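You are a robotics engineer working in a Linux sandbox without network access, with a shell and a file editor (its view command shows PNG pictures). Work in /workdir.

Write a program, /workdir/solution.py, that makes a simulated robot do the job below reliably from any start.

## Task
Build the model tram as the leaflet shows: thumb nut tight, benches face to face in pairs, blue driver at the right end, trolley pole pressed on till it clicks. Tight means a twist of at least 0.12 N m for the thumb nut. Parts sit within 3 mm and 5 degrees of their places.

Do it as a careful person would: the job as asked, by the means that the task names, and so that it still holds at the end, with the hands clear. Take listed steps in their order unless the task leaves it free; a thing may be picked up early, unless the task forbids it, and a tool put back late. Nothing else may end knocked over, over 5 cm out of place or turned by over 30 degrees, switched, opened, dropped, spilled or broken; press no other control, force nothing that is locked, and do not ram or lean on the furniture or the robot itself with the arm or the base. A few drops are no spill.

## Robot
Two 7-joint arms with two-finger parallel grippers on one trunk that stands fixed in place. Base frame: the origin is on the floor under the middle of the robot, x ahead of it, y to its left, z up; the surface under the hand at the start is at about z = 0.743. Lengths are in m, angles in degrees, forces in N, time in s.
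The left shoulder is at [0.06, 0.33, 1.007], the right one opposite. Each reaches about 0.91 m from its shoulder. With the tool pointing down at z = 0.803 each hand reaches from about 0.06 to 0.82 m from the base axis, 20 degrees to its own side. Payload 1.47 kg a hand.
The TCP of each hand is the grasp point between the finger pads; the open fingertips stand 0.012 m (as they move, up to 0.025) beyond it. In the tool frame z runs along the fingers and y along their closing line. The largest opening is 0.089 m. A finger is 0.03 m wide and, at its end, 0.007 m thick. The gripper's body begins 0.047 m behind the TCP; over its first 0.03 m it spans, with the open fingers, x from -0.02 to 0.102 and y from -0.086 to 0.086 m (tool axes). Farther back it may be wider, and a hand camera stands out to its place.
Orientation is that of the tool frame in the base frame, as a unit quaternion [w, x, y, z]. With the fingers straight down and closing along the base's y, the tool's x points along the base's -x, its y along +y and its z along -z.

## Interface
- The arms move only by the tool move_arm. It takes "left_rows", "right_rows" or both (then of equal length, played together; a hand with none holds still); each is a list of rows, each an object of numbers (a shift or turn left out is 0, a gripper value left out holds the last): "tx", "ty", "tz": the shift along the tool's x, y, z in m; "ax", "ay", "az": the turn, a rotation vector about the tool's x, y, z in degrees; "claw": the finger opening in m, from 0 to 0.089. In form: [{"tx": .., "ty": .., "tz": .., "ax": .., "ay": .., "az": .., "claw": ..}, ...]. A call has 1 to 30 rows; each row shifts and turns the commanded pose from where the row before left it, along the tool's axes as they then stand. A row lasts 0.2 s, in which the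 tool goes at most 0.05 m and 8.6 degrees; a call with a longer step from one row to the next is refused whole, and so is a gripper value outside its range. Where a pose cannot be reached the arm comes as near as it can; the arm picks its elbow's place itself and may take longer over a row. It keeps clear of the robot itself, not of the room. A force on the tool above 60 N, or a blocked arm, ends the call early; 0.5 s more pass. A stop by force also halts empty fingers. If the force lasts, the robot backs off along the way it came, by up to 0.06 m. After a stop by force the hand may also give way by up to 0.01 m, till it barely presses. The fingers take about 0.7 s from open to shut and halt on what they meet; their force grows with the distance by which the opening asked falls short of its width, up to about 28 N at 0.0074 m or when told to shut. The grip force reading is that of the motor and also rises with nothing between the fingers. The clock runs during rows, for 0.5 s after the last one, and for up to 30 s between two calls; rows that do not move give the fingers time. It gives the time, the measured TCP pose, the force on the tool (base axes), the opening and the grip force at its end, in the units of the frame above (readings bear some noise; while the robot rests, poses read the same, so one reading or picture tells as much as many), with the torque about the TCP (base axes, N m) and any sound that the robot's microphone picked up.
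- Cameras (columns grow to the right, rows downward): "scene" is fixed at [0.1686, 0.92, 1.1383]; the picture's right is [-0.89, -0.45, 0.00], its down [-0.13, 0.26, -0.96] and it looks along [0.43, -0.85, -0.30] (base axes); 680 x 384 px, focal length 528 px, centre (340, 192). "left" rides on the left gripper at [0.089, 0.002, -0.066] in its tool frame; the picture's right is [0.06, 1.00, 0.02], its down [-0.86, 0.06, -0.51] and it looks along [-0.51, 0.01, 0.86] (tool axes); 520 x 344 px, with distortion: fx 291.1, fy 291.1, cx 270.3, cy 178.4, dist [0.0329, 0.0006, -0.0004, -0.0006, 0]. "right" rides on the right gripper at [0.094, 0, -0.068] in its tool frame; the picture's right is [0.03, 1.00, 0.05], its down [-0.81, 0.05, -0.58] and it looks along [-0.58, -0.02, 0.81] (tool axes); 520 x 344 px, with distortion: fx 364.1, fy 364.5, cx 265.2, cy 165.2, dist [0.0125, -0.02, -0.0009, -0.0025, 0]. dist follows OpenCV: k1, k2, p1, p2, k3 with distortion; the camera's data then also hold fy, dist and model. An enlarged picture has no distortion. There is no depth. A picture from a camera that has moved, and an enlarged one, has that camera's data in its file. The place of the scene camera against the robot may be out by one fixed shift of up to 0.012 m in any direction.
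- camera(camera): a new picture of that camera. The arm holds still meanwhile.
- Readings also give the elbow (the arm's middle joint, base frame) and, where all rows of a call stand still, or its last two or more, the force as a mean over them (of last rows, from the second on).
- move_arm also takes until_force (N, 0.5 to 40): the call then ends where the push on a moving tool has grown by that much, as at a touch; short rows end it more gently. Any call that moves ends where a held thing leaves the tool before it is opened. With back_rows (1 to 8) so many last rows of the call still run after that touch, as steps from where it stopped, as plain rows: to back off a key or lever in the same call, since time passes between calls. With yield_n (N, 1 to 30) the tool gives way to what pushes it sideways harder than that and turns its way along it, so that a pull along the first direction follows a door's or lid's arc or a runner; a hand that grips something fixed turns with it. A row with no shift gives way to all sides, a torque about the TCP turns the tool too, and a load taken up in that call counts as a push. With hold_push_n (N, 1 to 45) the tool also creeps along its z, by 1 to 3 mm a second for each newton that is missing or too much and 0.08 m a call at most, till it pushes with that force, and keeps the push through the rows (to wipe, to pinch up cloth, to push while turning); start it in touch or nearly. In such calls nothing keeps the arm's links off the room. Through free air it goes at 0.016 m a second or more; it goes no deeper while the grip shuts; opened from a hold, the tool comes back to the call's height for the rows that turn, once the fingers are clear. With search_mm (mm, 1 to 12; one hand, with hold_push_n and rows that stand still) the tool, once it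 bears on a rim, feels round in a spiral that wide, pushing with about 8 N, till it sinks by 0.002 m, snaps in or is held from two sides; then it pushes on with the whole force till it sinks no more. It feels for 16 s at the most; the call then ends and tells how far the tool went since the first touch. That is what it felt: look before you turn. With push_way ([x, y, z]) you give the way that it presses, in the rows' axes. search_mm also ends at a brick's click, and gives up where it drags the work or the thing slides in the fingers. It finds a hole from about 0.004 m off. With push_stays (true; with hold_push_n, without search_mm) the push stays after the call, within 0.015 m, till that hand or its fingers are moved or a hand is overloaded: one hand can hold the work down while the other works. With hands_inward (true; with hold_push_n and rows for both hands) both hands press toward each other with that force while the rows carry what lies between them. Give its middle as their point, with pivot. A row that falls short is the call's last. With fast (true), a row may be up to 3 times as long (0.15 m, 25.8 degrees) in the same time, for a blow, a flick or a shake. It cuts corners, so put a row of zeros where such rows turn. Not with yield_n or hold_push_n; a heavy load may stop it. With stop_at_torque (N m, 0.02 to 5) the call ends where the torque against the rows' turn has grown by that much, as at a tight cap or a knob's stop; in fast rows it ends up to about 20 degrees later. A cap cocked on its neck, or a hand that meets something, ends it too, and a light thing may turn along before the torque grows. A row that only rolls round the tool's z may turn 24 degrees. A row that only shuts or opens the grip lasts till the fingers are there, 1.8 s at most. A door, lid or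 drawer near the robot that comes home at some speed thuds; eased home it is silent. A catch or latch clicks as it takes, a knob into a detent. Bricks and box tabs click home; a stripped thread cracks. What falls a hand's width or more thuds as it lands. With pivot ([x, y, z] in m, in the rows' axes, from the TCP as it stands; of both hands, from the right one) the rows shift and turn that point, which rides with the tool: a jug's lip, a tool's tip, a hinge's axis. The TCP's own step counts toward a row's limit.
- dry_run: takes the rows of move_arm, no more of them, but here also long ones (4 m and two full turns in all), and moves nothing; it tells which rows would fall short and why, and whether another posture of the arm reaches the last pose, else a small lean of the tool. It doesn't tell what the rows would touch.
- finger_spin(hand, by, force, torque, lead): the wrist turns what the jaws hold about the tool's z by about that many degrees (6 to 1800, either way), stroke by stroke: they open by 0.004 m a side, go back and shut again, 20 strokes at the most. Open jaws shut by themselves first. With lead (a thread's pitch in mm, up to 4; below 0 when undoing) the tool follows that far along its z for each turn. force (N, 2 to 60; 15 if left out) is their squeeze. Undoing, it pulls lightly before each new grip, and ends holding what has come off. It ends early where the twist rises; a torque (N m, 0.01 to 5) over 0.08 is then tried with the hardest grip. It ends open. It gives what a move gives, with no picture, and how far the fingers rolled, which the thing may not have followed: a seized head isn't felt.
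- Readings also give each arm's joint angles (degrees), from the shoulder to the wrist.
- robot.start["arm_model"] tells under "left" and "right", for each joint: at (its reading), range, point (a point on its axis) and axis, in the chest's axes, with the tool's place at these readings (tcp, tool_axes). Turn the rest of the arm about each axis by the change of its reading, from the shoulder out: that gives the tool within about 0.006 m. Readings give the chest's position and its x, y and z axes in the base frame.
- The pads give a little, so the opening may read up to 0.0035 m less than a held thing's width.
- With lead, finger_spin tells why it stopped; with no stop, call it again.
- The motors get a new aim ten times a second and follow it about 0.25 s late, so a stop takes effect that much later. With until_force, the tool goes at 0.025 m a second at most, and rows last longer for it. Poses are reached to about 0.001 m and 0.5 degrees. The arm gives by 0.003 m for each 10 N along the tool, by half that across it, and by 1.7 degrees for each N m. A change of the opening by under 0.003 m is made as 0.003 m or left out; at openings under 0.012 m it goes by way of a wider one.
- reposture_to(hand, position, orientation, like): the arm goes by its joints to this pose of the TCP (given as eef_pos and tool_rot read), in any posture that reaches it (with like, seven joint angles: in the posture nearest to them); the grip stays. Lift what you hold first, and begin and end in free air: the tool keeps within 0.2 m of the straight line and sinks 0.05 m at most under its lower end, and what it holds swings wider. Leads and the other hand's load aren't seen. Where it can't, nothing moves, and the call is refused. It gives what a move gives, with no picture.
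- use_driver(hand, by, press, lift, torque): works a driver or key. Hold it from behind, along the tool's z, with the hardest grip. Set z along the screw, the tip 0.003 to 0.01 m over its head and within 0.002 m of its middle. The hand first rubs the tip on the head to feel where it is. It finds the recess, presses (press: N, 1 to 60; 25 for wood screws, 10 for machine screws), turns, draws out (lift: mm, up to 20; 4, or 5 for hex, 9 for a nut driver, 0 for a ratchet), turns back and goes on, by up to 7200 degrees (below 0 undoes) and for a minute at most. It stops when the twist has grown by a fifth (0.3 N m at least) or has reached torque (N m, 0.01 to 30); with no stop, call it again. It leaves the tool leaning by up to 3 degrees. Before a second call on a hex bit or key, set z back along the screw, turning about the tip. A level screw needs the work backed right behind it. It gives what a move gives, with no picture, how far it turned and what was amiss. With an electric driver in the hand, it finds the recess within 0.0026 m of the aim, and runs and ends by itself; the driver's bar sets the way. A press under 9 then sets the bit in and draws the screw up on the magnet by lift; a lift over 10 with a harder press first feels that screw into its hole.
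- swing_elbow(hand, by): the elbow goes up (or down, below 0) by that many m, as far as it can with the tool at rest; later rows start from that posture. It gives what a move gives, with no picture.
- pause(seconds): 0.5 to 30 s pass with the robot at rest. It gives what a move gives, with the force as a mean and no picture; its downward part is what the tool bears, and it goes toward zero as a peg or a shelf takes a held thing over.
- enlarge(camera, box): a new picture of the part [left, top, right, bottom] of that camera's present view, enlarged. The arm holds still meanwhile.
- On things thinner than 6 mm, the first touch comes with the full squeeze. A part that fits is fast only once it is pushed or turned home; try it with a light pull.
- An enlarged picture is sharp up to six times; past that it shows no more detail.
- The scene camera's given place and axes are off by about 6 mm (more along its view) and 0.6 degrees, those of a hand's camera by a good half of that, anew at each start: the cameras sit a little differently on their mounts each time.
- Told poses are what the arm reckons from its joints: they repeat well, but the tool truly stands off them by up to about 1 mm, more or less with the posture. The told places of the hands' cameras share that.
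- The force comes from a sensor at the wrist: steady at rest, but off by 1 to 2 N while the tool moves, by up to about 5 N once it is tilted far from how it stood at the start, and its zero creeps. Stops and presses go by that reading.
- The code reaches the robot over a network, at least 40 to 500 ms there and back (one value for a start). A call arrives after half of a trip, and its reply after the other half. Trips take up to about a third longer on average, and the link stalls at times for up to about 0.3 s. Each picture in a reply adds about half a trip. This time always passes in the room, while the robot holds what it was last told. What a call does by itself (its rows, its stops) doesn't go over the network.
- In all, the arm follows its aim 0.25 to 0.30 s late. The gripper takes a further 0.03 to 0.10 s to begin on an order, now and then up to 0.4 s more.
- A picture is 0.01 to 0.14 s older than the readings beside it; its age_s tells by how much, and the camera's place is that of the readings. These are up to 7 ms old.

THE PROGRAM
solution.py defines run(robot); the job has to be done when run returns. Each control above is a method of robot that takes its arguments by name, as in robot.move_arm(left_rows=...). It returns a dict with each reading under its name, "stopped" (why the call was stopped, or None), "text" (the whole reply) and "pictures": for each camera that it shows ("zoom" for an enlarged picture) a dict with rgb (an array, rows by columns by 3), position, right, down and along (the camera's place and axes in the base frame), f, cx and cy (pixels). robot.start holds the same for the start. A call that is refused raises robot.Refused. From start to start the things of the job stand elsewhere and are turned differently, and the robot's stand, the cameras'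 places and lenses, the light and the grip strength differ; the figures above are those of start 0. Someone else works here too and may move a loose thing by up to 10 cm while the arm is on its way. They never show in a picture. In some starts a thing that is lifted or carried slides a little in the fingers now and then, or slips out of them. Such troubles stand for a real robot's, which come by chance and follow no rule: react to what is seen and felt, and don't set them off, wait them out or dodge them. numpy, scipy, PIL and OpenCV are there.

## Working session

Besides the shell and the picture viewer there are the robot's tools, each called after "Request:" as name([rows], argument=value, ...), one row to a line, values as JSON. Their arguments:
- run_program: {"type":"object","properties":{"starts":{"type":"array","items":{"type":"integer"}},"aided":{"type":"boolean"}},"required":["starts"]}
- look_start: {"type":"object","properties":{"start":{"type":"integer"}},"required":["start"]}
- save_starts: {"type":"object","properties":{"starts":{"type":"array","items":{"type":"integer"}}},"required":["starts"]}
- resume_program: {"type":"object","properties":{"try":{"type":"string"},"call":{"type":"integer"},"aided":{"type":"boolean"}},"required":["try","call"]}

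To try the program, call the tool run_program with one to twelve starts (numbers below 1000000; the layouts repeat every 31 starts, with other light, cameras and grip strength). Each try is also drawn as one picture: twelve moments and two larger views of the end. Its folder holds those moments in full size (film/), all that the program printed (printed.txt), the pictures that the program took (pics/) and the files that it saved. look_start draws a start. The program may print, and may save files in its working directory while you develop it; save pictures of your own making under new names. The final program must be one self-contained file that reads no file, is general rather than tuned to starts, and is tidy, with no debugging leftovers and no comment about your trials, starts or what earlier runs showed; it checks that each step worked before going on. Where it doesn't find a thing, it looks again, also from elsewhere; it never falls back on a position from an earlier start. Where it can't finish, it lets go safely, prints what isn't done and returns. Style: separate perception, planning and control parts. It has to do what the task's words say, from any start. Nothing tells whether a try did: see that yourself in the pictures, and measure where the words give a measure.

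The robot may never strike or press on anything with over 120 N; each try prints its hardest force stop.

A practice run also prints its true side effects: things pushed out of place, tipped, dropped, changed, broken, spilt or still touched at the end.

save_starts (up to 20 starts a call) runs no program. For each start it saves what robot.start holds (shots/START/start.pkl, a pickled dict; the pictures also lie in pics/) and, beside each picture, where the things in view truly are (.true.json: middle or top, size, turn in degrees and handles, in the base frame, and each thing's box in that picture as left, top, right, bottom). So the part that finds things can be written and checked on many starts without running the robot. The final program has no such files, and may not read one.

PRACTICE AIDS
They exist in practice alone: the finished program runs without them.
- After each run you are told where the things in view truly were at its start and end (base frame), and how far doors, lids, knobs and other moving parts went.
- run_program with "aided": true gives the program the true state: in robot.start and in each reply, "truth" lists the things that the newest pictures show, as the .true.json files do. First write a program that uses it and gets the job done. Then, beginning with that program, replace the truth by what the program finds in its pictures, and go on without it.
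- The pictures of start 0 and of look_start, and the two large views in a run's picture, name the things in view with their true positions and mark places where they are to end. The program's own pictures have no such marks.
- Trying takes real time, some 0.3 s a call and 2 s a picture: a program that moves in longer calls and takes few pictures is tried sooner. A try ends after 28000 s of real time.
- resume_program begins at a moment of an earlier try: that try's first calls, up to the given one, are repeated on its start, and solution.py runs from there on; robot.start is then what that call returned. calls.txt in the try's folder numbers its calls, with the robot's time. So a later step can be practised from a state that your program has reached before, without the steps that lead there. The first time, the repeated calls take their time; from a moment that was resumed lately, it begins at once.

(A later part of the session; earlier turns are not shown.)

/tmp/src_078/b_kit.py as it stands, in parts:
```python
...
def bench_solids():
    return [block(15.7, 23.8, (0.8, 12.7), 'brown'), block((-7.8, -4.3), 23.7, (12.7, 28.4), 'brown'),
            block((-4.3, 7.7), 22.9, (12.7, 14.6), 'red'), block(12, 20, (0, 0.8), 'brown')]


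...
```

```bash
cd /workdir && grep -n "23\.8\|23\.7" src/*.py; sed -i 's/block(15.7, 23.8, (0.8, 12.7)/block(15.7, 23.5, (0.8, 12.7)/; s/block((-7.8, -4.3), 23.7, (12.7, 28.4)/block((-7.8, -4.3), 23.3, (12.7, 28.4)/' src/b_kit.py && sed -n 56,62p src/b_kit.py && cat dev/log.py && python3 dev/build.py dev/log.py && wc -l solution.py
```

```text
src/b_kit.py:59:    return [block(15.7, 23.8, (0.8, 12.7), 'brown'), block((-7.8, -4.3), 23.7, (12.7, 28.4), 'brown'),
src/b_kit.py:233:    'side': ((np.linspace(-55, 55, 40), -3, (23.7, 24.7)), (np.linspace(-55, 55, 40), -3, (15, 18))),


def bench_solids():
    return [block(15.7, 23.5, (0.8, 12.7), 'brown'), block((-7.8, -4.3), 23.3, (12.7, 28.4), 'brown'),
            block((-4.3, 7.7), 22.9, (12.7, 14.6), 'red'), block(12, 20, (0, 0.8), 'brown')]




# ---------------- dev logging ----------------
import pickle, time, traceback, sys, base64, zlib
np.set_printoptions(precision=2,suppress=True,linewidth=220)
_L={'n':0,'t':0,'views':[],'truth':{}}
def log(*a): print(f"[{_L['n']} {_L['t']:.0f}s]",*a,file=_L['f'],flush=True)
class Proxy:
    def __init__(s,r): s._r=r; s.start=r.start; s.Refused=r.Refused
    def __getattr__(s,name):
        def call(**k):
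            _L['n']+=1
            try: r=getattr(s._r,name)(**k)
            except s.Refused as e: log('REFUSED',name,e); raise
            _L['t']=r.get('time_s',_L['t']); tr=r.get('truth'); _L['last']=r
            if tr: _L['truth']=tr; _L['truths'].append((_L['n'],tr))
            std=('time_s','left_','right_','chest','truth','left joints allow','right joints allow')
            extra=[l for l in r['text'].splitlines() if l.strip() and not l.startswith(std)]
            if name in('finger_spin',) or name=='dry_run' and 'every row is in reach' not in r['text'] or name=='move_arm' and (r['stopped'] and 'until_force' not in k and 'stop_at_torque' not in k or any(w in ' '.join(extra) for w in ('heard','reach','left the','leant','search','slid'))): log('   <',name,' | '.join(extra)[:420])
            if name=='reposture_to': log('   reposture',k['hand'],np.round(k['like']),'from',_L['job'].rig.arms[k['hand']].joints.round(),'to',np.round(r[k['hand']+'_joint angles']),'miss',1000*(np.array(r[k['hand']+'_eef_pos'])-k['position']),extra)
            if 'right_elbow' in r and _L['n']>110: _L['elbow']=min(_L.get('elbow',(999,)),*[(round(float(_L['job'].world.table.wall_gap(1000*np.array(r[s+'_elbow'])))),s,_L['n']) for s in SIDES])
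            if 'hold_push_n' in k: log('   < pushed',k['hold_push_n'],*[(r[s+'_ft_force'],r[s+'_eef_pos'][2]) for s in SIDES if s+'_rows' in k])
            return r
        return call
def _wrap(cls,name,before=None,after=None):
    old=getattr(cls,name)
    def new(*a,**k):
        if before: before(*a,**k)
        r=old(*a,**k)
        if after: after(r,*a,**k)
        return r
    setattr(cls,name,new)
def _pack(b): return b and (b.kind,b.pose,None if b.shape is SHAPES.get(b.kind) else [(s.points,s.paint) for s in b.shape.solids],b.examined)
def _unpack(p):
    if not p: return None
    b=Body(p[0],p[1],p[2] and Shape([Solid(*s) for s in p[2]])); b.examined=p[3]; return b
def _state(job):
    w=job.world; t=w.table
    return dict(loose=[_pack(b) for b in w.loose],model={k:_pack(b) for k,b in w.model.items()},reserved=[_pack(b) for b in w.reserved],table=(t.level,t.frame,t.low,t.high,_pack(t.leaflet)),
      arms={s:dict(aim=a.aim,correction=a.correction,green=a.green,load=_pack(a.load),width=a.width) for s,a in job.rig.arms.items()})
def _restore(job,st):
    w=job.world; t=w.table; w.loose=[_unpack(p) for p in st['loose']]; w.model={k:_unpack(p) for k,p in st['model'].items()}; w.reserved=[_unpack(p) for p in st['reserved']]
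    t.level,t.frame,t.low,t.high,l=st['table']; t.leaflet=_unpack(l)
    for s,d in st['arms'].items(): job.rig.arms[s].home=shift(400,160*SIDES[s],1060)@DOWN; job.rig.arms[s].__dict__.update(d); job.rig.arms[s].load=_unpack(d['load'])
def _pic(v,a,*_):
    v.n=_L['n']; _L['views'].append(dict(n=v.n,side=a.side,f=v.f,cx=v.centre[0]+.5,cy=v.centre[1]+.5,pose=v.pose,tool=a.pose,opening=a.opening,green=v.green,tag=sys._getframe(2).f_code.co_name,state=_state(_L['job']),truth=_L['truth']))
_wrap(Arm,'picture',after=_pic)
def _fit(r,f,body,views,*a,**k):
    who=sys._getframe(2).f_code.co_name
    if who!='__init__':
        g=gap(f.pose,body.pose,body.shape.middle); log(f'    fit {who} {body.kind} q={f.quality:.2f} n={f.count}',f.axes.T@g)
_wrap(Fit,'__init__',after=_fit)
_wrap(World,'note',before=lambda w,b: log('    note',b.kind,b.middle.round(),round(heading(b.pose[:,0])),b.pose[2,:3]))
_wrap(Job,'__init__',after=lambda r,j,*a: _L.update(job=j))
_wrap(Job,'move',before=lambda j,p,seat=None: p and log('PLAN',seat and seat.name,p.side,p.body.kind,p.body.middle.round(),f'cost {p.cost:.1f} w{p.width} lean {angle_between((p.body.pose@p.grip)[:3,2],-Z):.0f}','up',p.body.pose[2,:3].round(1),p.manner.upper() if p.manner!='exact' else 'seat' if p.goal is None else f'handover {p.goal[:3,3].round()}' if p.onward else f'{p.goal[:3,3].round()} {p.goal[2,:3].round(1)} to {angle_between((p.goal@p.grip)[:3,2],-Z):.0f}'))
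_wrap(Job,'recover',before=lambda j,s: log('SETBACK',s[-1],len(s)))
_wrap(Job,'advance',before=lambda j,s: _L['states'].__setitem__(_L['n'],_state(j)))
_wrap(Hands,'_height',after=lambda r,h,a,s: log(f'  HEIGHT {s.name} {r:.2f} F',a.force,'T',a.torque,'off',apply(inv(h.world.place_of(s)),a.carried.pose[:3,3])))
_wrap(Hands,'_grasp',after=lambda r,h,a,p: log(f'  grasp {a.opening:.1f}/{p.width}',gap(a.load.pose,inv(p.grip)),a.force))
_wrap(Arm,'settle',after=lambda r,a,g,t=3: t>1 and log('    settled',gap(a.pose,g),'offset',a.offset))
_wrap(Eyes,'_calibrate',after=lambda r,e,a,f: log('CAL',a.side,round(r,2),gap(a.correction,np.eye(4))))
_wrap(Table,'outline',after=lambda r,T: log('TABLE',round(heading(T.frame[:,0]),1),T.frame[:2,3],T.low,T.high,T.leaflet and T.leaflet.middle))
_wrap(Arm,'twist',before=lambda a,*_,**k: setattr(a,'_f',a.force),after=lambda r,a,an,*_,**k: (k or an==4) and log('    spun',a.pose[:3,3],round(a.opening,1),a._f,a.force,a.torque,a.roll,a.stopped and a.stopped[:17],_L['last'][OTHER[a.side]+'_ft_force']))
_wrap(Arm,'feel',after=lambda r,a,g,s,f=4: a.load and s<2 and log('    felt',r,f'{a.pose[2,3]-g[2,3]:.2f} above goal; xy',(a.pose-g)[:2,3],'F',a.force))
_wrap(Hands,'_slip_in',after=lambda r,h,a,s,e,l,_: log('    slipped in: F',a.force,'at',apply(inv(h.world.place_of(s)),a.carried.pose[:3,3])))
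_wrap(Eyes,'_pin_down',after=lambda r,e,k,s,sp,kn=None: (log('  PIN',k,s.round(),round(sp),r and (r.middle.round(),r.pose[2,:3].round(2)),round(_L.get('score',0),2)),_L['pins'].append(([v['n'] for v in _L['views'][-3:]],k,s,sp,[_pack(b) for b in e.world.known(kn)],_pack(r)))))
_wrap(Sighting,'__init__',after=lambda r,s,*a,**k: _L.update(score=s.score))
_wrap(Eyes,'inspect_model',before=lambda e:_L.update(insp=len(e.world.unchecked)),after=lambda r,e: _L['insp'] and log('INSPECTED',_L['insp'],[b.kind for b in r]))
_wrap(Eyes,'_is_seated_after_all',after=lambda r,e,s: log('SECOND LOOK',s.name,r))
_wrap(Hands,'_feel_rim',before=lambda h,a,s:_L.update(lp=a.load.pose),after=lambda r,h,a,s: log('RIM',s.name,gap(a.load.pose,_L['lp'])[:3]))
_wrap(World,'loosen',before=lambda w,s: log('LOOSEN',s.name))
_wrap(Eyes,'floor_skew',after=lambda r,*a: log(f'SKEW {r:.2f}'))
_ms=mark_strength
def mark_strength(*a):
    r=_ms(*a); log('    mark',a[1].kind,r); return r
_sw=swivelled
def swivelled(v,p):
    r=_sw(v,p); log('    swivel',gap(r,p.pose)[5],'to place',gap(r,_L['job'].world.place_of(SEATS[-1]))[5]); return r
_run=run
def run(robot):
    _L.update(f=open('log.txt','w'),states={},n=0,views=[],truths=[],pins=[]); t0=time.time()
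    try:
        if 'STATE' in globals():
            _L['n']=STATE_N; job=Job(Proxy(robot)); _restore(job,pickle.loads(zlib.decompress(base64.b64decode(STATE))))
            if 'experiment' in globals(): experiment(job)
            else:
                try:
                    job.assemble()
                except GiveUp as e: print('Giving up',e)
                job.finish()
        else: _run(Proxy(robot))
    except Exception:
        log(traceback.format_exc()); print(traceback.format_exc()[-1200:])
    finally:
        log('END real',round(time.time()-t0),'cpu',round(time.process_time()),'elbow',_L.get('elbow'),'MB',__import__('resource').getrusage(0).ru_maxrss>>10)
        pickle.dump(_L['views'],open('views.pkl','wb')); pickle.dump(_L['states'],open('states.pkl','wb')); pickle.dump(_L['pins'],open('pins.pkl','wb'))
3517 lines
3517 solution.py
```

```bash
cd /workdir && cat src/j_job.py
```

```text
# ======================================================================================
# The job
# ======================================================================================

class Job:
    """Takes the leaflet's steps in their order, trying each again after a setback."""
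    ROUGH_TABLE_LEVEL = 743.0

    def __init__(self, robot):
        self.robot, self.world = robot, World(Table(self.ROUGH_TABLE_LEVEL))
        self.rig = Rig(robot, self.world)
        self.eyes = Eyes(self.rig, self.world)
        self.hands = Hands(self.rig, self.eyes, self.world)
        self.failed, self.is_pole_fixed = [], False

    def build(self):
        self.persist(self.look_around)
        self.persist(self.set_up_plinth)
        self.assemble()

    def assemble(self):
        for number, seat in enumerate(SEATS):
            if seat.kind == 'roof':
                self.review(SEATS[number - 1])
            self.persist(functools.partial(self.advance, seat))
        self.persist(functools.partial(self.hands.press_on, SEATS[-1]), 5)
        self.is_pole_fixed = True
        self.review(SEATS[-1])

    def review(self, last):
        """Looks over the parts up to some seat and mends what is amiss; after mending, it looks them over again."""
        for _ in range(3):
            self.world.doubt_model()
            if self.persist(functools.partial(self.advance, last)) == 0:
                return

    def persist(self, step, tries=40):
        """Repeats a step till it tells that it is done, clearing up after each setback; returns the repeats' count."""
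        self.failed, pending, dead_ends = [], [], 0
        for repeats in range(tries):
            try:
                if pending:
                    self.recover(pending)
                    pending = []
                if step():
                    return repeats
            except (Setback, self.robot.Refused) as setback:
                print('Setback:', setback)
                pending.append(setback)
                dead_ends += isinstance(setback, Stuck)
            if dead_ends > 2:
                break
        raise GiveUp('a step keeps failing')

    def recover(self, setbacks):
        """Frees the hands, and looks at what may have changed."""
        first, world = setbacks[0], self.world
        lost = [(setback.kind, setback.point) for setback in setbacks if isinstance(setback, Lost)]
        laden = [arm for arm in self.rig.arms.values() if arm.load]
        scenes = [point for _, point in lost] + [arm.carried.middle for arm in laden]
        unsure = [self.hands.put_away(self.rig.use(arm.side), len(setbacks) > 2) for arm in laden]
        if len(setbacks) > 2 or isinstance(first, Changed):
            return
        if isinstance(first, Stuck):
            unsure += world.distrust(world.of_kind(first.kind))
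        elif not lost:
            unsure += world.distrust([plan.body for plan, _ in self.failed[-1:] if plan.body in world.loose])
        if world.model:
            if any(norm((point - world.model['plinth'].middle)[:2]) < 220 for point in scenes):
                world.doubt_model()
            self.eyes.find_model()
        for kind, point in lost + [(body.kind, body.middle) for body in unsure]:
            self.eyes.search(kind, point)

    def look_around(self):
        self.eyes.get_bearings()
        self.eyes.survey()
        return True

    def find(self, kind):
        """The loose parts of a kind."""
        if not self.world.of_kind(kind):
            self.eyes.search_everywhere(kind)
        for rack in self.world.of_kind('rack'):
            self.eyes.examine(rack)
        if not self.world.of_kind(kind):
            raise Stuck(f'no {kind} can be found', kind)
        for body in self.world.of_kind(kind):
            self.eyes.examine(body)
        return self.world.of_kind(kind)

    def set_up_plinth(self):
        """One move toward having the plinth where both arms can build on it."""
        world, plinth = self.world, self.find('plinth')[0]
        if self.carry_out(plinth_moves(world, plinth)):
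            return False
        world.loose.remove(plinth)
        world.model['plinth'], world.reserved = plinth, [plinth_area(plinth.pose)]
        return True

    def inspect(self):
        """Checks the parts in doubt, and looks for those that have left their seats."""
        gone = []
        while self.world.unchecked:
            gone += self.eyes.inspect_model()
        for part in gone:
            self.eyes.search(part.kind, part.middle)

    def advance(self, last):
        """One move toward having all parts up to some seat built in; tells whether there was nothing left to do."""
        self.inspect()
        seat = next((seat for seat in SEATS[:SEATS.index(last) + 1] if seat.name not in self.world.model), None)
        if seat:
            self.work_on(seat)
        return seat is None

    def work_on(self, seat):
        world = self.world
        for body in self.find(seat.kind):
            alikes = (body.at(body.pose @ likeness) for likeness in likenesses(seat.kind))
            if seat.kind not in LOOSE_HEIGHTS and any(sits_at(alike, world.place_of(seat)) for alike in alikes):
                world.loose.remove(body)
                return world.fill(seat)
        if self.is_pole_fixed and seat.kind != 'box':
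            raise GiveUp(f'the {seat.name} is out of place, and the trolley pole does not come off again')
        for other in () if self.is_pole_fixed else obstructing(world, seat):
            world.loosen(other)
        if not self.carry_out(next_moves(world, seat), seat):
            raise Stuck(f'there is no way to get at the {seat.kind}', seat.kind)

    def failures(self, plan):
        return sum(old.side == plan.side and norm(gap(tool, plan.tool)) < 12 for old, tool in self.failed)

    def carry_out(self, plans, seat=None):
        """Follows the first plan whose grip has not failed twice, after a look at its part; tells if there is one."""
        plan = next((plan for plan in plans if self.failures(plan) < 2), None)
        if plan and plan.body.examined:
            self.move(plan, seat)
        elif plan:
            self.eyes.examine(plan.body)
        return plan is not None

    def move(self, plan, seat):
        self.failed.append((plan, plan.tool))
        if plan.manner in ('pushing', 'dragging'):
            self.hands.slide(plan)
            self.eyes.search(plan.body.kind, plan.body.at(plan.goal).middle)
        elif plan.manner == 'drawing':
            self.hands.draw_model(plan)
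        elif plan.manner == 'rough':
            self.eyes.search(plan.body.kind, self.hands.put_away(self.hands.take(plan)).middle)
        else:
            self.carry(plan, seat)
            self.failed.pop()

    def carry(self, plan, seat):
        arm = self.hands.take(plan)
        if plan.onward:
            arm, plan = self.hands.hand_over(arm, plan), plan.onward
        if plan.goal is None:
            self.hands.build_in(arm, seat, plan)
        else:
            self.hands.set_down(arm, plan)

    def finish(self):
        """Sets down what is still held, takes both hands clear and tells how the job stands."""
        for arm in sorted(self.rig.arms.values(), key=lambda arm: not arm.load):
            for attempt in range(4):
                with contextlib.suppress(Setback, self.robot.Refused):
                    if arm.load:
                        self.hands.put_away(arm, attempt > 1)
                    self.rig.park(arm)
        for arm in self.rig.arms.values():
            with contextlib.suppress(Setback, self.robot.Refused):
                self.rig.reach(arm, arm.home)
        missing = [seat.name for seat in SEATS if seat.name not in self.world.model]
        if not self.is_pole_fixed:
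            missing.append('pressing the trolley pole on')
        print('Not done: ' + ', '.join(missing) if missing else 'The tram is built.')


def run(robot):
    job = Job(robot)
    try:
        job.build()
    except Exception as reason:  # whatever ends the build, the hands still have to let go and come clear
        print('Giving up:', repr(reason))
    job.finish()
```

Request:
run_program(starts=[228,234])

```text
start 228: the program ran to its end; ended at 2505 s after 1598 calls; force stops 0; side effects: none; picture: runs/088_start228/film.png
truly, at the start (base frame, m): cobbled plinth middle [0.661, -0.146, 0.768], turned 98.0 degrees; wheelset middle [0.365, -0.242, 0.747], turned -113.0 degrees; wheelset middle [0.521, -0.374, 0.747], turned 23.0 degrees; tram truck middle [0.53, -0.07, 0.749], turned 114.0 degrees; tram floor middle [0.435, -0.044, 0.74], turned -94.0 degrees; tram bench middle [0.595, 0.1, 0.75], turned 85.0 degrees; tram bench middle [0.835, -0.314, 0.75], turned -3.0 degrees; tram bench middle [0.514, 0.399, 0.75], turned 129.0 degrees; tram bench middle [0.433, -0.268, 0.75], turned -36.0 degrees; driver figure middle [0.499, -0.528, 0.756], turned -61.0 degrees; passenger figure middle [0.421, -0.196, 0.756], turned 29.0 degrees; tram side middle [0.525, 0.206, 0.768], turned -94.0 degrees; tram side middle [0.569, 0.203, 0.768], turned 86.0 degrees; tram cab middle [0.532, -0.435, 0.764], turned 134.0 degrees; tram cab middle [0.484, -0.287, 0.764], turned -47.0 degrees; tram roof middle [0.679, 0.12, 0.751], turned -102.0 degrees
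truly, at the end (base frame, m): cobbled plinth middle [0.587, -0.065, 0.768], turned 80.0 degrees; tram truck middle [0.586, -0.065, 0.773], turned 81.0 degrees; tram floor middle [0.586, -0.065, 0.784], turned 81.0 degrees; tram bench middle [0.578, -0.118, 0.797], turned 81.0 degrees; tram bench middle [0.595, -0.012, 0.797], turned -99.0 degrees; tram bench middle [0.591, -0.042, 0.797], turned 81.0 degrees; tram bench middle [0.582, -0.088, 0.797], turned -99.0 degrees; passenger figure middle [0.575, -0.137, 0.803], turned -76.0 degrees; tram side middle [0.566, -0.061, 0.811], turned -99.0 degrees; tram side middle [0.607, -0.068, 0.811], turned 81.0 degrees; tram cab middle [0.571, -0.159, 0.811], turned -99.0 degrees; tram cab middle [0.601, 0.029, 0.811], turned 81.0 degrees; tram roof middle [0.587, -0.065, 0.848], turned -99.0 degrees; destination box middle [0.572, -0.158, 0.849], turned -99.0 degrees; destination box middle [0.602, 0.028, 0.849], turned 81.0 degrees; trolley pole middle [0.583, -0.091, 0.881], turned 81.0 degrees
Setback: the left wheelset does not go in
Setback: the cab is not where it was
Setback: the wheelset slipped out of the fingers
Setback: the right wheelset slid too far in the fingers
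Setback: the side slipped out of the fingers
Setback: the fingers did not close on the side
Setback: the pole slipped out of the fingers
Setback: the trolley pole points aside
Setback: the trolley pole points aside
The tram is built.

start 234: the program ran to its end; ended at 222 s after 196 calls; force stops 44, the hardest at 102 N; side effects: none; picture: runs/088_start234/film.png
truly, at the start (base frame, m): cobbled plinth middle [0.605, 0.105, 0.771], turned -89.0 degrees; wheelset middle [0.544, 0.577, 0.75], turned 107.0 degrees; wheelset middle [0.456, -0.32, 0.75], turned -82.0 degrees; tram truck middle [0.392, 0.367, 0.752], turned 108.0 degrees; tram floor middle [0.424, 0.072, 0.743], turned -106.0 degrees; tram bench middle [0.495, -0.206, 0.754], turned -20.0 degrees; tram bench middle [0.461, -0.139, 0.754], turned -23.0 degrees; tram bench middle [0.62, 0.516, 0.754], turned 129.0 degrees; tram bench middle [0.406, -0.233, 0.754], turned 46.0 degrees; driver figure middle [0.462, -0.059, 0.759], turned 147.0 degrees; passenger figure middle [0.39, -0.082, 0.759], turned -122.0 degrees; tram side middle [0.482, 0.353, 0.771], turned -103.0 degrees; tram side middle [0.524, 0.343, 0.771], turned 77.0 degrees; tram cab middle [0.705, 0.089, 0.767], turned -115.0 degrees; tram cab middle [0.445, -0.258, 0.767], turned -4.0 degrees; tram roof middle [0.84, 0.343, 0.755], turned -177.0 degrees
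truly, at the end (base frame, m): cobbled plinth middle [0.605, 0.105, 0.771], turned -89.0 degrees; wheelset middle [0.544, 0.577, 0.75], turned 107.0 degrees; wheelset middle [0.456, -0.32, 0.75], turned -82.0 degrees; tram truck middle [0.392, 0.367, 0.752], turned 108.0 degrees; tram floor middle [0.424, 0.072, 0.743], turned -106.0 degrees; tram bench middle [0.495, -0.206, 0.754], turned -20.0 degrees; tram bench middle [0.461, -0.139, 0.754], turned -23.0 degrees; tram bench middle [0.62, 0.516, 0.754], turned 129.0 degrees; tram bench middle [0.406, -0.233, 0.754], turned 46.0 degrees; driver figure middle [0.462, -0.059, 0.759], turned 147.0 degrees; passenger figure middle [0.39, -0.082, 0.759], turned -122.0 degrees; tram side middle [0.482, 0.353, 0.771], turned -103.0 degrees; tram side middle [0.524, 0.343, 0.771], turned 77.0 degrees; tram cab middle [0.705, 0.089, 0.767], turned -115.0 degrees; tram cab middle [0.445, -0.258, 0.767], turned -4.0 degrees; tram roof middle [0.84, 0.343, 0.755], turned -177.0 degrees
nded pose is now the measured one
Setback: the right arm was stopped: stopped in row 5 (right hand): the force on the tool passed its limit at 83 N (the readings are from after the stop); the commanded pose is now the measured one
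Setback: the right arm was stopped: stopped in row 5 (right hand): the force on the tool passed its limit at 74 N (the readings are from after the stop); the commanded pose is now the measured one
Setback: the right arm was stopped: stopped in row 5 (right hand): the force on the tool passed its limit at 73 N (the readings are from after the stop); the commanded pose is now the measured one
Setback: the right arm was stopped: stopped in row 5 (right hand): the force on the tool passed its limit at 74 N (the readings are from after the stop); the commanded pose is now the measured one
Setback: the right arm was stopped: stopped in row 5 (right hand): the force on the tool passed its limit at 97 N (the readings are from after the stop); the commanded pose is now the measured one
Setback: the right arm was stopped: stopped in row 5 (right hand): the force on the tool passed its limit at 88 N (the readings are from after the stop); the commanded pose is now the measured one
Setback: the right arm was stopped: stopped in row 5 (right hand): the force on the tool passed its limit at 83 N (the readings are from after the stop); the commanded pose is now the measured one
Setback: the right arm was stopped: stopped in row 5 (right hand): the force on the tool passed its limit at 70 N (the readings are from after the stop); the commanded pose is now the measured one
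Setback: the right arm was stopped: stopped in row 5 (right hand): the force on the tool passed its limit at 96 N (the readings are from after the stop); the commanded pose is now the measured one
Setback: the right arm was stopped: stopped in row 5 (right hand): the force on the tool passed its limit at 73 N (the readings are from after the stop); the commanded pose is now the measured one
Setback: the right arm was stopped: stopped in row 5 (right hand): the force on the tool passed its limit at 73 N (the readings are from after the stop); the commanded pose is now the measured one
Giving up: GiveUp('a step keeps failing')
Not done: left wheelset, right wheelset, truck, floor, thumb nut, bench 1, bench 2, bench 3, bench 4, driver, passenger, near side, far side, right cab, left cab, roof, right destination box, left destination box, trolley pole, pressing the trolley pole on
```

```bash
cd /workdir && cut -c1-260 runs/088_start234/log.txt | head -70; sed -n 1,60p runs/088_start234/calls.txt | cut -c1-160
```

```text
[3 3s]    reposture right [  26.  -14.   -0.  121.   -0.   70. -154.] from [  66.  -14.  -37.  121.   -9.   70. -147.] to [  26.  -11.   -0.  110.    0.   81. -154.] miss [-0.2 -0.1  0.5] []
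[16 21s]    reposture left [   5.  -30.   -0.  123.   -1.   76. -151.] from [  71.  -30.  -55.  123.  -27.   76. -129.] to [  17.  -16.  -10.  113.   -4.   81. -149.] miss [ 0.62 -0.43  0.01] []
[52 69s]    reposture right [ 30.  -8.   0. 106. -22.  73. 123.] from [-14.  -8.  40. 106. -16.  73. 122.] to [ 19.  -4.  10.  92. -21.  85. 122.] miss [-0.12  0.4  -0.33] []
[57 77s]    reposture right [ 11. -19.  -0. 119.   8.  61. -29.] from [ 32. -19. -17. 119.   1.  61. -25.] to [ 20. -16.  -8. 105.   5.  72. -27.] miss [0.33 0.15 0.81] []
[59 80s]    reposture right [  6. -20.  -0. 120.  16.  60. -66.] from [ 25. -20. -15. 120.  11.  60. -64.] to [ 19. -18. -10. 108.  12.  71. -63.] miss [-0.06  0.14 -0.02] []
[61 83s]    reposture right [  3. -21.  -0. 122.  22.  60. -94.] from [ 23. -21. -16. 122.  16.  60. -92.] to [ 12. -18.  -7. 109.  19.  72. -92.] miss [ 0.02 -0.44 -0.39] []
[68 89s] TABLE 1.0 [336.05  64.63] [    0.   -1272.76] [991.46 689.01] [921.81  49.94 887.5 ]
[74 100s]     fit _calibrate floor q=0.90 n=1114 [-1.57  2.26  0.7  -0.    0.    0.05]
[74 100s]     fit _calibrate floor q=0.90 n=1108 [ 0.02  0.09 -0.05 -0.05  0.71  0.01]
[77 103s]     fit _calibrate floor q=0.91 n=1136 [-0.99  2.2  -0.82 -0.   -0.   -0.13]
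[77 103s]     fit _calibrate floor q=0.91 n=1137 [ 0.13 -0.01  0.12 -0.13 -0.2   0.06]
[80 106s]    reposture right [34. 39.  0. 78. 10. 79. 56.] from [  1.  39.  49.  78. -18.  79.  71.] to [27. 30. 11. 68.  5. 89. 59.] miss [-0.39  0.39  0.74] []
[82 110s]     fit _calibrate floor q=0.87 n=908 [-2.58 -0.43  0.27  0.   -0.    0.08]
[82 110s]     fit _calibrate floor q=0.87 n=897 [ 0.02 -0.12 -0.15  0.19 -0.43  0.09]
[85 113s]     fit _calibrate floor q=0.89 n=972 [-1.19 -0.96 -0.94  0.   -0.    0.04]
[85 113s]     fit _calibrate floor q=0.89 n=990 [ 0.08  0.28  0.45 -0.11 -1.48  0.05]
[88 117s]     fit _calibrate floor q=0.90 n=1140 [-0.09 -2.69  1.2  -0.    0.   -0.01]
[88 117s]     fit _calibrate floor q=0.90 n=1149 [ 0.   -0.    0.06  0.33  1.15  0.  ]
[91 120s]    reposture right [  31.   22.    0.  118.   35.   46. -105.] from [-10.  22.  46. 118.  20.  46. -99.] to [  22.   10.   10.  113.   34.   60. -104.] miss [ 0.06 -0.14  0.47] []
[93 124s]     fit _calibrate floor q=0.96 n=1143 [ 1.03 -1.39 -0.34 -0.    0.    0.  ]
[93 124s]     fit _calibrate floor q=0.96 n=1143 [-0.03  0.07  0.05 -0.07  0.2  -0.07]
[95 125s]     fit _find_fingertips finger q=0.55 n=997 [-0.32 -0.06 -0.72  0.   -0.   -0.  ]
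[97 127s]     fit _find_fingertips finger q=0.58 n=804 [-0.51 -0.22 -0.65  0.   -0.   -0.  ]
[99 128s]     fit _find_fingertips finger q=0.63 n=729 [-0.79 -0.25 -0.54  0.   -0.   -0.  ]
[100 130s] CAL right 739.28 [ 2.21 -0.76  0.22 -0.24  0.15 -0.18]
[103 136s]    < move_arm stops so far: 1, the hardest at 79 N | stopped in row 7 (right hand): the force on the tool passed its limit at 79 N (the readings are from after the stop); the commanded pose is now the measured one
[103 136s] SETBACK the right arm was stopped: stopped in row 7 (right hand): the force on the tool passed its limit at 79 N (the readings are from after the stop); the commanded pose is now the measured one 1
[105 138s]    < move_arm stops so far: 2, the hardest at 79 N | stopped in row 5 (right hand): the force on the tool passed its limit at 76 N (the readings are from after the stop); the commanded pose is now the measured one
[105 138s] SETBACK the right arm was stopped: stopped in row 5 (right hand): the force on the tool passed its limit at 76 N (the readings are from after the stop); the commanded pose is now the measured one 1
[107 139s]    < move_arm stops so far: 3, the hardest at 79 N | stopped in row 5 (right hand): the force on the tool passed its limit at 76 N (the readings are from after the stop); the commanded pose is now the measured one
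[107 139s] SETBACK the right arm was stopped: stopped in row 5 (right hand): the force on the tool passed its limit at 76 N (the readings are from after the stop); the commanded pose is now the measured one 1
[109 141s]    < move_arm stops so far: 4, the hardest at 102 N | stopped in row 5 (right hand): the force on the tool passed its limit at 102 N (the readings are from after the stop); the commanded pose is now the measured one
[109 141s] SETBACK the right arm was stopped: stopped in row 5 (right hand): the force on the tool passed its limit at 102 N (the readings are from after the stop); the commanded pose is now the measured one 1
[111 143s]    < move_arm stops so far: 5, the hardest at 102 N | stopped in row 5 (right hand): the force on the tool passed its limit at 96 N (the readings are from after the stop); the commanded pose is now the measured one
[111 143s] SETBACK the right arm was stopped: stopped in row 5 (right hand): the force on the tool passed its limit at 96 N (the readings are from after the stop); the commanded pose is now the measured one 1
[113 144s]    < move_arm stops so far: 6, the hardest at 102 N | stopped in row 5 (right hand): the force on the tool passed its limit at 76 N (the readings are from after the stop); the commanded pose is now the measured one
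[113 144s] SETBACK the right arm was stopped: stopped in row 5 (right hand): the force on the tool passed its limit at 76 N (the readings are from after the stop); the commanded pose is now the measured one 1
[115 146s]    < move_arm stops so far: 7, the hardest at 102 N | stopped in row 5 (right hand): the force on the tool passed its limit at 75 N (the readings are from after the stop); the commanded pose is now the measured one
[115 146s] SETBACK the right arm was stopped: stopped in row 5 (right hand): the force on the tool passed its limit at 75 N (the readings are from after the stop); the commanded pose is now the measured one 1
[117 148s]    < move_arm stops so far: 8, the hardest at 102 N | stopped in row 5 (right hand): the force on the tool passed its limit at 74 N (the readings are from after the stop); the commanded pose is now the measured one
[117 148s] SETBACK the right arm was stopped: stopped in row 5 (right hand): the force on the tool passed its limit at 74 N (the readings are from after the stop); the commanded pose is now the measured one 1
[119 149s]    < move_arm stops so far: 9, the hardest at 102 N | stopped in row 5 (right hand): the force on the tool passed its limit at 76 N (the readings are from after the stop); the commanded pose is now the measured one
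[119 149s] SETBACK the right arm was stopped: stopped in row 5 (right hand): the force on the tool passed its limit at 76 N (the readings are from after the stop); the commanded pose is now the measured one 1
[121 151s]    < move_arm stops so far: 10, the hardest at 102 N | stopped in row 5 (right hand): the force on the tool passed its limit at 72 N (the readings are from after the stop); the commanded pose is now the measured one
[121 151s] SETBACK the right arm was stopped: stopped in row 5 (right hand): the force on the tool passed its limit at 72 N (the readings are from after the stop); the commanded pose is now the measured one 1
[123 152s]    < move_arm stops so far: 11, the hardest at 102 N | stopped in row 5 (right hand): the force on the tool passed its limit at 99 N (the readings are from after the stop); the commanded pose is now the measured one
[123 152s] SETBACK the right arm was stopped: stopped in row 5 (right hand): the force on the tool passed its limit at 99 N (the readings are from after the stop); the commanded pose is now the measured one 1
[125 154s]    < move_arm stops so far: 12, the hardest at 102 N | stopped in row 5 (right hand): the force on the tool passed its limit at 80 N (the readings are from after the stop); the commanded pose is now the measured one
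[125 154s] SETBACK the right arm was stopped: stopped in row 5 (right hand): the force on the tool passed its limit at 80 N (the readings are from after the stop); the commanded pose is now the measured one 1
[127 156s]    < move_arm stops so far: 13, the hardest at 102 N | stopped in row 5 (right hand): the force on the tool passed its limit at 75 N (the readings are from after the stop); the commanded pose is now the measured one
[127 156s] SETBACK the right arm was stopped: stopped in row 5 (right hand): the force on the tool passed its limit at 75 N (the readings are from after the stop); the commanded pose is now the measured one 1
[129 157s]    < move_arm stops so far: 14, the hardest at 102 N | stopped in row 5 (right hand): the force on the tool passed its limit at 73 N (the readings are from after the stop); the commanded pose is now the measured one
[129 157s] SETBACK the right arm was stopped: stopped in row 5 (right hand): the force on the tool passed its limit at 73 N (the readings are from after the stop); the commanded pose is now the measured one 1
[131 159s]    < move_arm stops so far: 15, the hardest at 102 N | stopped in row 5 (right hand): the force on the tool passed its limit at 75 N (the readings are from after the stop); the commanded pose is now the measured one
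[131 159s] SETBACK the right arm was stopped: stopped in row 5 (right hand): the force on the tool passed its limit at 75 N (the readings are from after the stop); the commanded pose is now the measured one 1
[133 160s]    < move_arm stops so far: 16, the hardest at 102 N | stopped in row 5 (right hand): the force on the tool passed its limit at 95 N (the readings are from after the stop); the commanded pose is now the measured one
[133 160s] SETBACK the right arm was stopped: stopped in row 5 (right hand): the force on the tool passed its limit at 95 N (the readings are from after the stop); the commanded pose is now the measured one 1
[135 162s]    < move_arm stops so far: 17, the hardest at 102 N | stopped in row 5 (right hand): the force on the tool passed its limit at 86 N (the readings are from after the stop); the commanded pose is now the measured one
[135 162s] SETBACK the right arm was stopped: stopped in row 5 (right hand): the force on the tool passed its limit at 86 N (the readings are from after the stop); the commanded pose is now the measured one 1
[137 164s]    < move_arm stops so far: 18, the hardest at 102 N | stopped in row 5 (right hand): the force on the tool passed its limit at 81 N (the readings are from after the stop); the commanded pose is now the measured one
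[137 164s] SETBACK the right arm was stopped: stopped in row 5 (right hand): the force on the tool passed its limit at 81 N (the readings are from after the stop); the commanded pose is now the measured one 1
[139 165s]    < move_arm stops so far: 19, the hardest at 102 N | stopped in row 5 (right hand): the force on the tool passed its limit at 74 N (the readings are from after the stop); the commanded pose is now the measured one
[139 165s] SETBACK the right arm was stopped: stopped in row 5 (right hand): the force on the tool passed its limit at 74 N (the readings are from after the stop); the commanded pose is now the measured one 1
[141 167s]    < move_arm stops so far: 20, the hardest at 102 N | stopped in row 5 (right hand): the force on the tool passed its limit at 100 N (the readings are from after the stop); the commanded pose is now the measured one
[141 167s] SETBACK the right arm was stopped: stopped in row 5 (right hand): the force on the tool passed its limit at 100 N (the readings are from after the stop); the commanded pose is now the measured one 1
[143 169s]    < move_arm stops so far: 21, the hardest at 102 N | stopped in row 5 (right hand): the force on the tool passed its limit at 83 N (the readings are from after the stop); the commanded pose is now the measured one
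[143 169s] SETBACK the right arm was stopped: stopped in row 5 (right hand): the force on the tool passed its limit at 83 N (the readings are from after the stop); the commanded pose is now the measured one 1
[145 171s]    < move_arm stops so far: 22, the hardest at 102 N | stopped in row 5 (right hand): the force on the tool passed its limit at 85 N (the readings are from after the stop); the commanded pose is now the measured one
[145 171s] SETBACK the right arm was stopped: stopped in row 5 (right hand): the force on the tool passed its limit at 85 N (the readings are from after the stop); the commanded pose is now the measured one 1
[147 172s]    < move_arm stops so far: 23, the hardest at 102 N | stopped in row 5 (right hand): the force on the tool passed its limit at 72 N (the readings are from after the stop); the commanded pose is now the measured one
1 0.1 s dry_run
2 1.2 s move_arm
3 2.8 s reposture_to
4 4.7 s move_arm
5 6.1 s move_arm
6 7.6 s move_arm
7 9.0 s move_arm
8 10.5 s move_arm
9 12.1 s move_arm
10 13.8 s move_arm
11 15.0 s move_arm
12 15.2 s dry_run
13 16.2 s move_arm
14 17.5 s move_arm
15 18.8 s move_arm
16 20.7 s reposture_to
17 22.5 s move_arm
18 24.2 s move_arm
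19 26.0 s move_arm
20 28.1 s move_arm
21 30.1 s move_arm
22 32.4 s move_arm
23 33.6 s move_arm
24 33.8 s enlarge
25 34.5 s dry_run
26 36.6 s move_arm
27 38.4 s move_arm
28 40.3 s move_arm
29 41.9 s move_arm
30 43.4 s move_arm
31 44.8 s move_arm
32 46.1 s move_arm
33 46.2 s enlarge
34 47.0 s dry_run
35 48.3 s move_arm
36 49.5 s move_arm
37 50.8 s move_arm
38 51.9 s move_arm
39 52.0 s enlarge
40 52.8 s dry_run
41 54.4 s move_arm
42 56.1 s move_arm
43 57.7 s move_arm
44 59.4 s move_arm
45 59.5 s dry_run
46 61.5 s move_arm
47 63.8 s move_arm
48 65.2 s move_arm
49 65.4 s enlarge
50 66.1 s dry_run
51 67.2 s move_arm
52 68.8 s reposture_to
53 71.0 s move_arm
54 72.9 s move_arm
55 74.5 s move_arm
56 76.0 s move_arm
57 77.1 s reposture_to
58 78.9 s move_arm
59 80.0 s reposture_to
60 81.7 s move_arm
```

View /workdir/runs/088_start234/film.png

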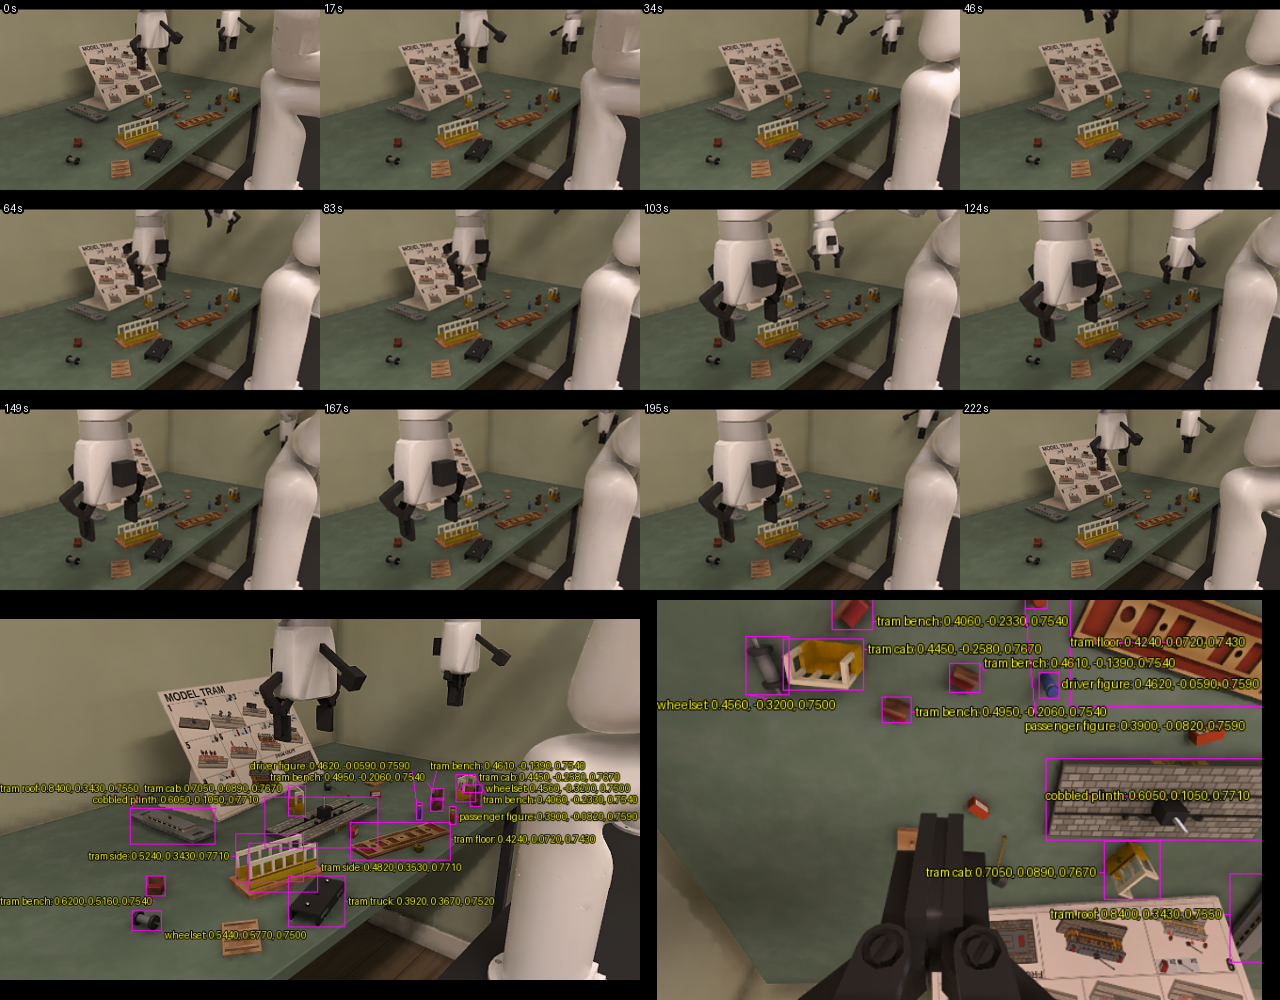

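```bash
cd /workdir && grep -n "class Table" -A 125 src/*.py | cut -d- -f3- | cut -c1-140; grep -h TABLE runs/*_start{17,48,79,110,141,172,203,234}/log.txt 2>/dev/null; ls runs | grep -E "start(17|48|79|110|141|172|203|234)$"
```

```text
src/d_detect.py:342:class Table:
    """The table's height and outline, and the leaflet on it, as far as wide views have shown them."""

    def __init__(self, level):
        self.level, self.shots, self.leaflet = level, [], None
        self.frame, self.low, self.high = shift(250), np.array([0, -500]), np.array([600, 500])

    def add(self, evidence):
        """Takes in a view. A wall may have the top's colour, so only the widest smooth area counts as the top."""
        bare = stout(evidence.table, 6)
        top = bare & grown(largest_patch(stout(bare & (steepness(evidence.view) < 0.06), 6)), 2)
        border, rim = top & grown(~np.pad(top, 1), 1)[1:-1, 1:-1], bare & grown(~bare & evidence.open, 1)
        self.shots.append((evidence.view, largest_patch(evidence.table).astype(np.uint8),
                           {'border': border, 'rim': rim}))

    def _points(self, which):
        points = np.vstack([view.on_level(np.argwhere(masks[which])[:, ::-1], self.level)
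                            for view, _, masks in self.shots])
        points = points[norm(points[:, :2]) < 1500]
        return points[np.unique(np.rint(points / 5), axis=0, return_index=True)[1]]

    def _showed(self, points):
        """Whether the table's top showed at any point of each row of points."""
        return np.any([view.sample(view.project(points), bare) * view.shows(view.project(points))
                       for view, bare, _ in self.shots], (0, 2))

    def outline(self):
        rim = self._points('rim')
        self.frame = straight_edge(rim[rim[:, 0] < 600])
        local = apply(inv(self.frame), self._points('border'))
        self.low, self.high = np.r_[0, local[:, 1].min()], local[:, :2].max(0)
        rim = rim[self.edge_gap(rim) > 60]
        before_leaflet = rim[~self._showed(rim[:, None] + np.outer(range(30, 180, 10), X))]
        self.leaflet = self._leaflet(straight_edge(before_leaflet)) if len(before_leaflet) > 30 else None

    def _leaflet(self, frame):
        """The leaflet with its lower edge in a frame; it reaches both ways to where the table showed."""
        ys = np.arange(-480, 481, 2)
        bare = ys[self._showed(apply(frame, [[(x, y, 0) for x in (40, 50, 60)] for y in ys]))]
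        return Body('leaflet', frame,
                    leaflet_shape((bare[bare < 0].max(initial=ys[0]), bare[bare > 0].min(initial=ys[-1]))))

    def wall_gap(self, points):
        """How far points are from the lines of the side and back edges, where walls may stand."""
        local = apply(inv(self.frame), points)
        return np.minimum((self.high - local[..., :2]).min(-1), local[..., 1] - self.low[1])

    def edge_gap(self, points):
        return np.minimum(self.wall_gap(points), apply(inv(self.frame), points)[..., 0])
[43 64s] TABLE 1.0 [338.11  56.8 ] [   0.   -594.91] [755.3  704.33] [920.78  50.47 887.5 ]
[94 137s] TABLE 1.0 [336.38  36.92] [   0.   -578.84] [763.88 726.22] [922.54  50.83 884.2 ]
[47 70s] TABLE 1.0 [339.43  62.36] [   0.   -614.59] [814.22 692.68] [1176.91  431.41  887.5 ]
[98 142s] TABLE 1.0 [336.04  54.63] [   0.   -599.48] [831.53 713.99] [1190.31  417.33  884.28]
[51 76s] TABLE 1.0 [335.81  76.15] [   0.   -620.87] [759.22 675.87] [920.57  51.86 887.5 ]
[98 147s] TABLE 1.5 [334.84  56.3 ] [   0.   -601.13] [759.26 699.68] [923.86  52.41 884.18]
[51 75s] TABLE 1.0 [335.83  61.27] [   0.   -606.06] [758.94 691.51] [920.62  51.38 887.5 ]
[98 146s] TABLE 1.5 [335.16  34.81] [   0.   -579.67] [759.08 722.02] [923.62  51.85 884.21]
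[52 76s] TABLE 1.0 [336.28  41.32] [   0.   -585.62] [758.91 710.28] [920.49  51.78 887.5 ]
[99 148s] TABLE 1.0 [335.52  49.13] [   0.   -589.49] [759.73 710.06] [923.45  51.36 884.19]
[59 90s] TABLE 0.0 [340.52 -25.04] [   0.   -510.09] [771.11 794.65] [914.59  50.57 887.5 ]
[108 167s] TABLE 1.0 [337.26 -47.58] [   0.   -493.57] [760.06 807.41] [923.54  53.06 884.32]
[52 92s] TABLE 1.5 [337.58 -49.71] [   0.   -491.71] [761.04 798.01] [920.26  49.96 887.5 ]
[102 182s] TABLE 1.0 [334.55  29.09] [   0.   -570.47] [764.51 731.28] [920.38  51.72 884.35]
[68 89s] TABLE 1.0 [336.05  64.63] [    0.   -1272.76] [991.46 689.01] [921.81  49.94 887.5 ]
043_start17
046_start110
057_start141
059_start141
060_start141
060_start172
061_start141
062_start141
063_start141
069_start203
088_start234
```

```bash
cd /workdir && grep -n "class Rig" -A 175 src/g_control.py | cut -d- -f2- | cut -c1-140; ls runs/088_start234/pics | grep png | head -30; tail -8 runs/088_start234/log.txt | cut -c1-220
```

```text
229:class Rig:
    """Both arms over the table: while one works, the other waits at its own side."""

    def __init__(self, robot, world):
        self.world, self.arms = world, {side: Arm(robot, side) for side in SIDES}

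    @property
    def clicked(self):
        return any(arm.clicked for arm in self.arms.values())

    def listen(self):
        """Forgets the clicks heard so far."""
        for arm in self.arms.values():
            arm.clicked = False

    def use(self, side):
        for arm in self.arms.values():
            if arm.side != side:
                self.park(arm)
        return self.arms[side]

    def nearest(self, point):
        return self.use('left' if point[1] > 0 else 'right')

    def park(self, arm):
        goal = waiting_pose(self.world.table, arm.side)
        if norm(gap(arm.aim, goal)) > 10:
            self.reach(arm, goal)

    def reach_any(self, arm, goals, obstacles=()):
        """Goes over the things on the table to an early one of some poses, skipping more of them after each failure."""
        terrain = Terrain(self.world.table, [*self.world.bodies(), *obstacles])
        for number, goal in zip(range(129), goals):
            poses = number in (0, 1, 2, 4, 8, 16, 32, 64, 128) and terrain.route(arm, goal)
            if poses and arm.can_follow(poses):
                return arm.travel(poses, self.world.table)
        raise Setback(f'the {arm.side} arm has no way to its goal')

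    def reach(self, arm, goal, obstacles=()):
        self.reach_any(arm, [goal], obstacles)
000_left.png
000_right.png
000_scene.png
030_zoom.png
041_zoom.png
048_zoom.png
060_zoom.png
077_zoom.png
083_zoom.png
090_zoom.png
094_zoom.png
100_zoom.png
103_zoom.png
107_zoom.png
113_zoom.png
115_zoom.png
117_zoom.png
119_zoom.png
[179 198s]    < move_arm stops so far: 39, the hardest at 102 N | stopped in row 5 (right hand): the force on the tool passed its limit at 73 N (the readings are from after the stop); the commanded pose is now the measur
[179 198s] SETBACK the right arm was stopped: stopped in row 5 (right hand): the force on the tool passed its limit at 73 N (the readings are from after the stop); the commanded pose is now the measured one 1
[181 200s]    < move_arm stops so far: 40, the hardest at 102 N | stopped in row 5 (right hand): the force on the tool passed its limit at 73 N (the readings are from after the stop); the commanded pose is now the measur
[183 202s]    < move_arm stops so far: 41, the hardest at 102 N | stopped in row 5 (right hand): the force on the tool passed its limit at 98 N (the readings are from after the stop); the commanded pose is now the measur
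[185 203s]    < move_arm stops so far: 42, the hardest at 102 N | stopped in row 5 (right hand): the force on the tool passed its limit at 86 N (the readings are from after the stop); the commanded pose is now the measur
[187 205s]    < move_arm stops so far: 43, the hardest at 102 N | stopped in row 5 (right hand): the force on the tool passed its limit at 85 N (the readings are from after the stop); the commanded pose is now the measur
[189 206s]    < move_arm stops so far: 44, the hardest at 102 N | stopped in row 5 (right hand): the force on the tool passed its limit at 76 N (the readings are from after the stop); the commanded pose is now the measur
[196 222s] END real 128 cpu 6 elbow (368, 'left', 192) MB 271
```

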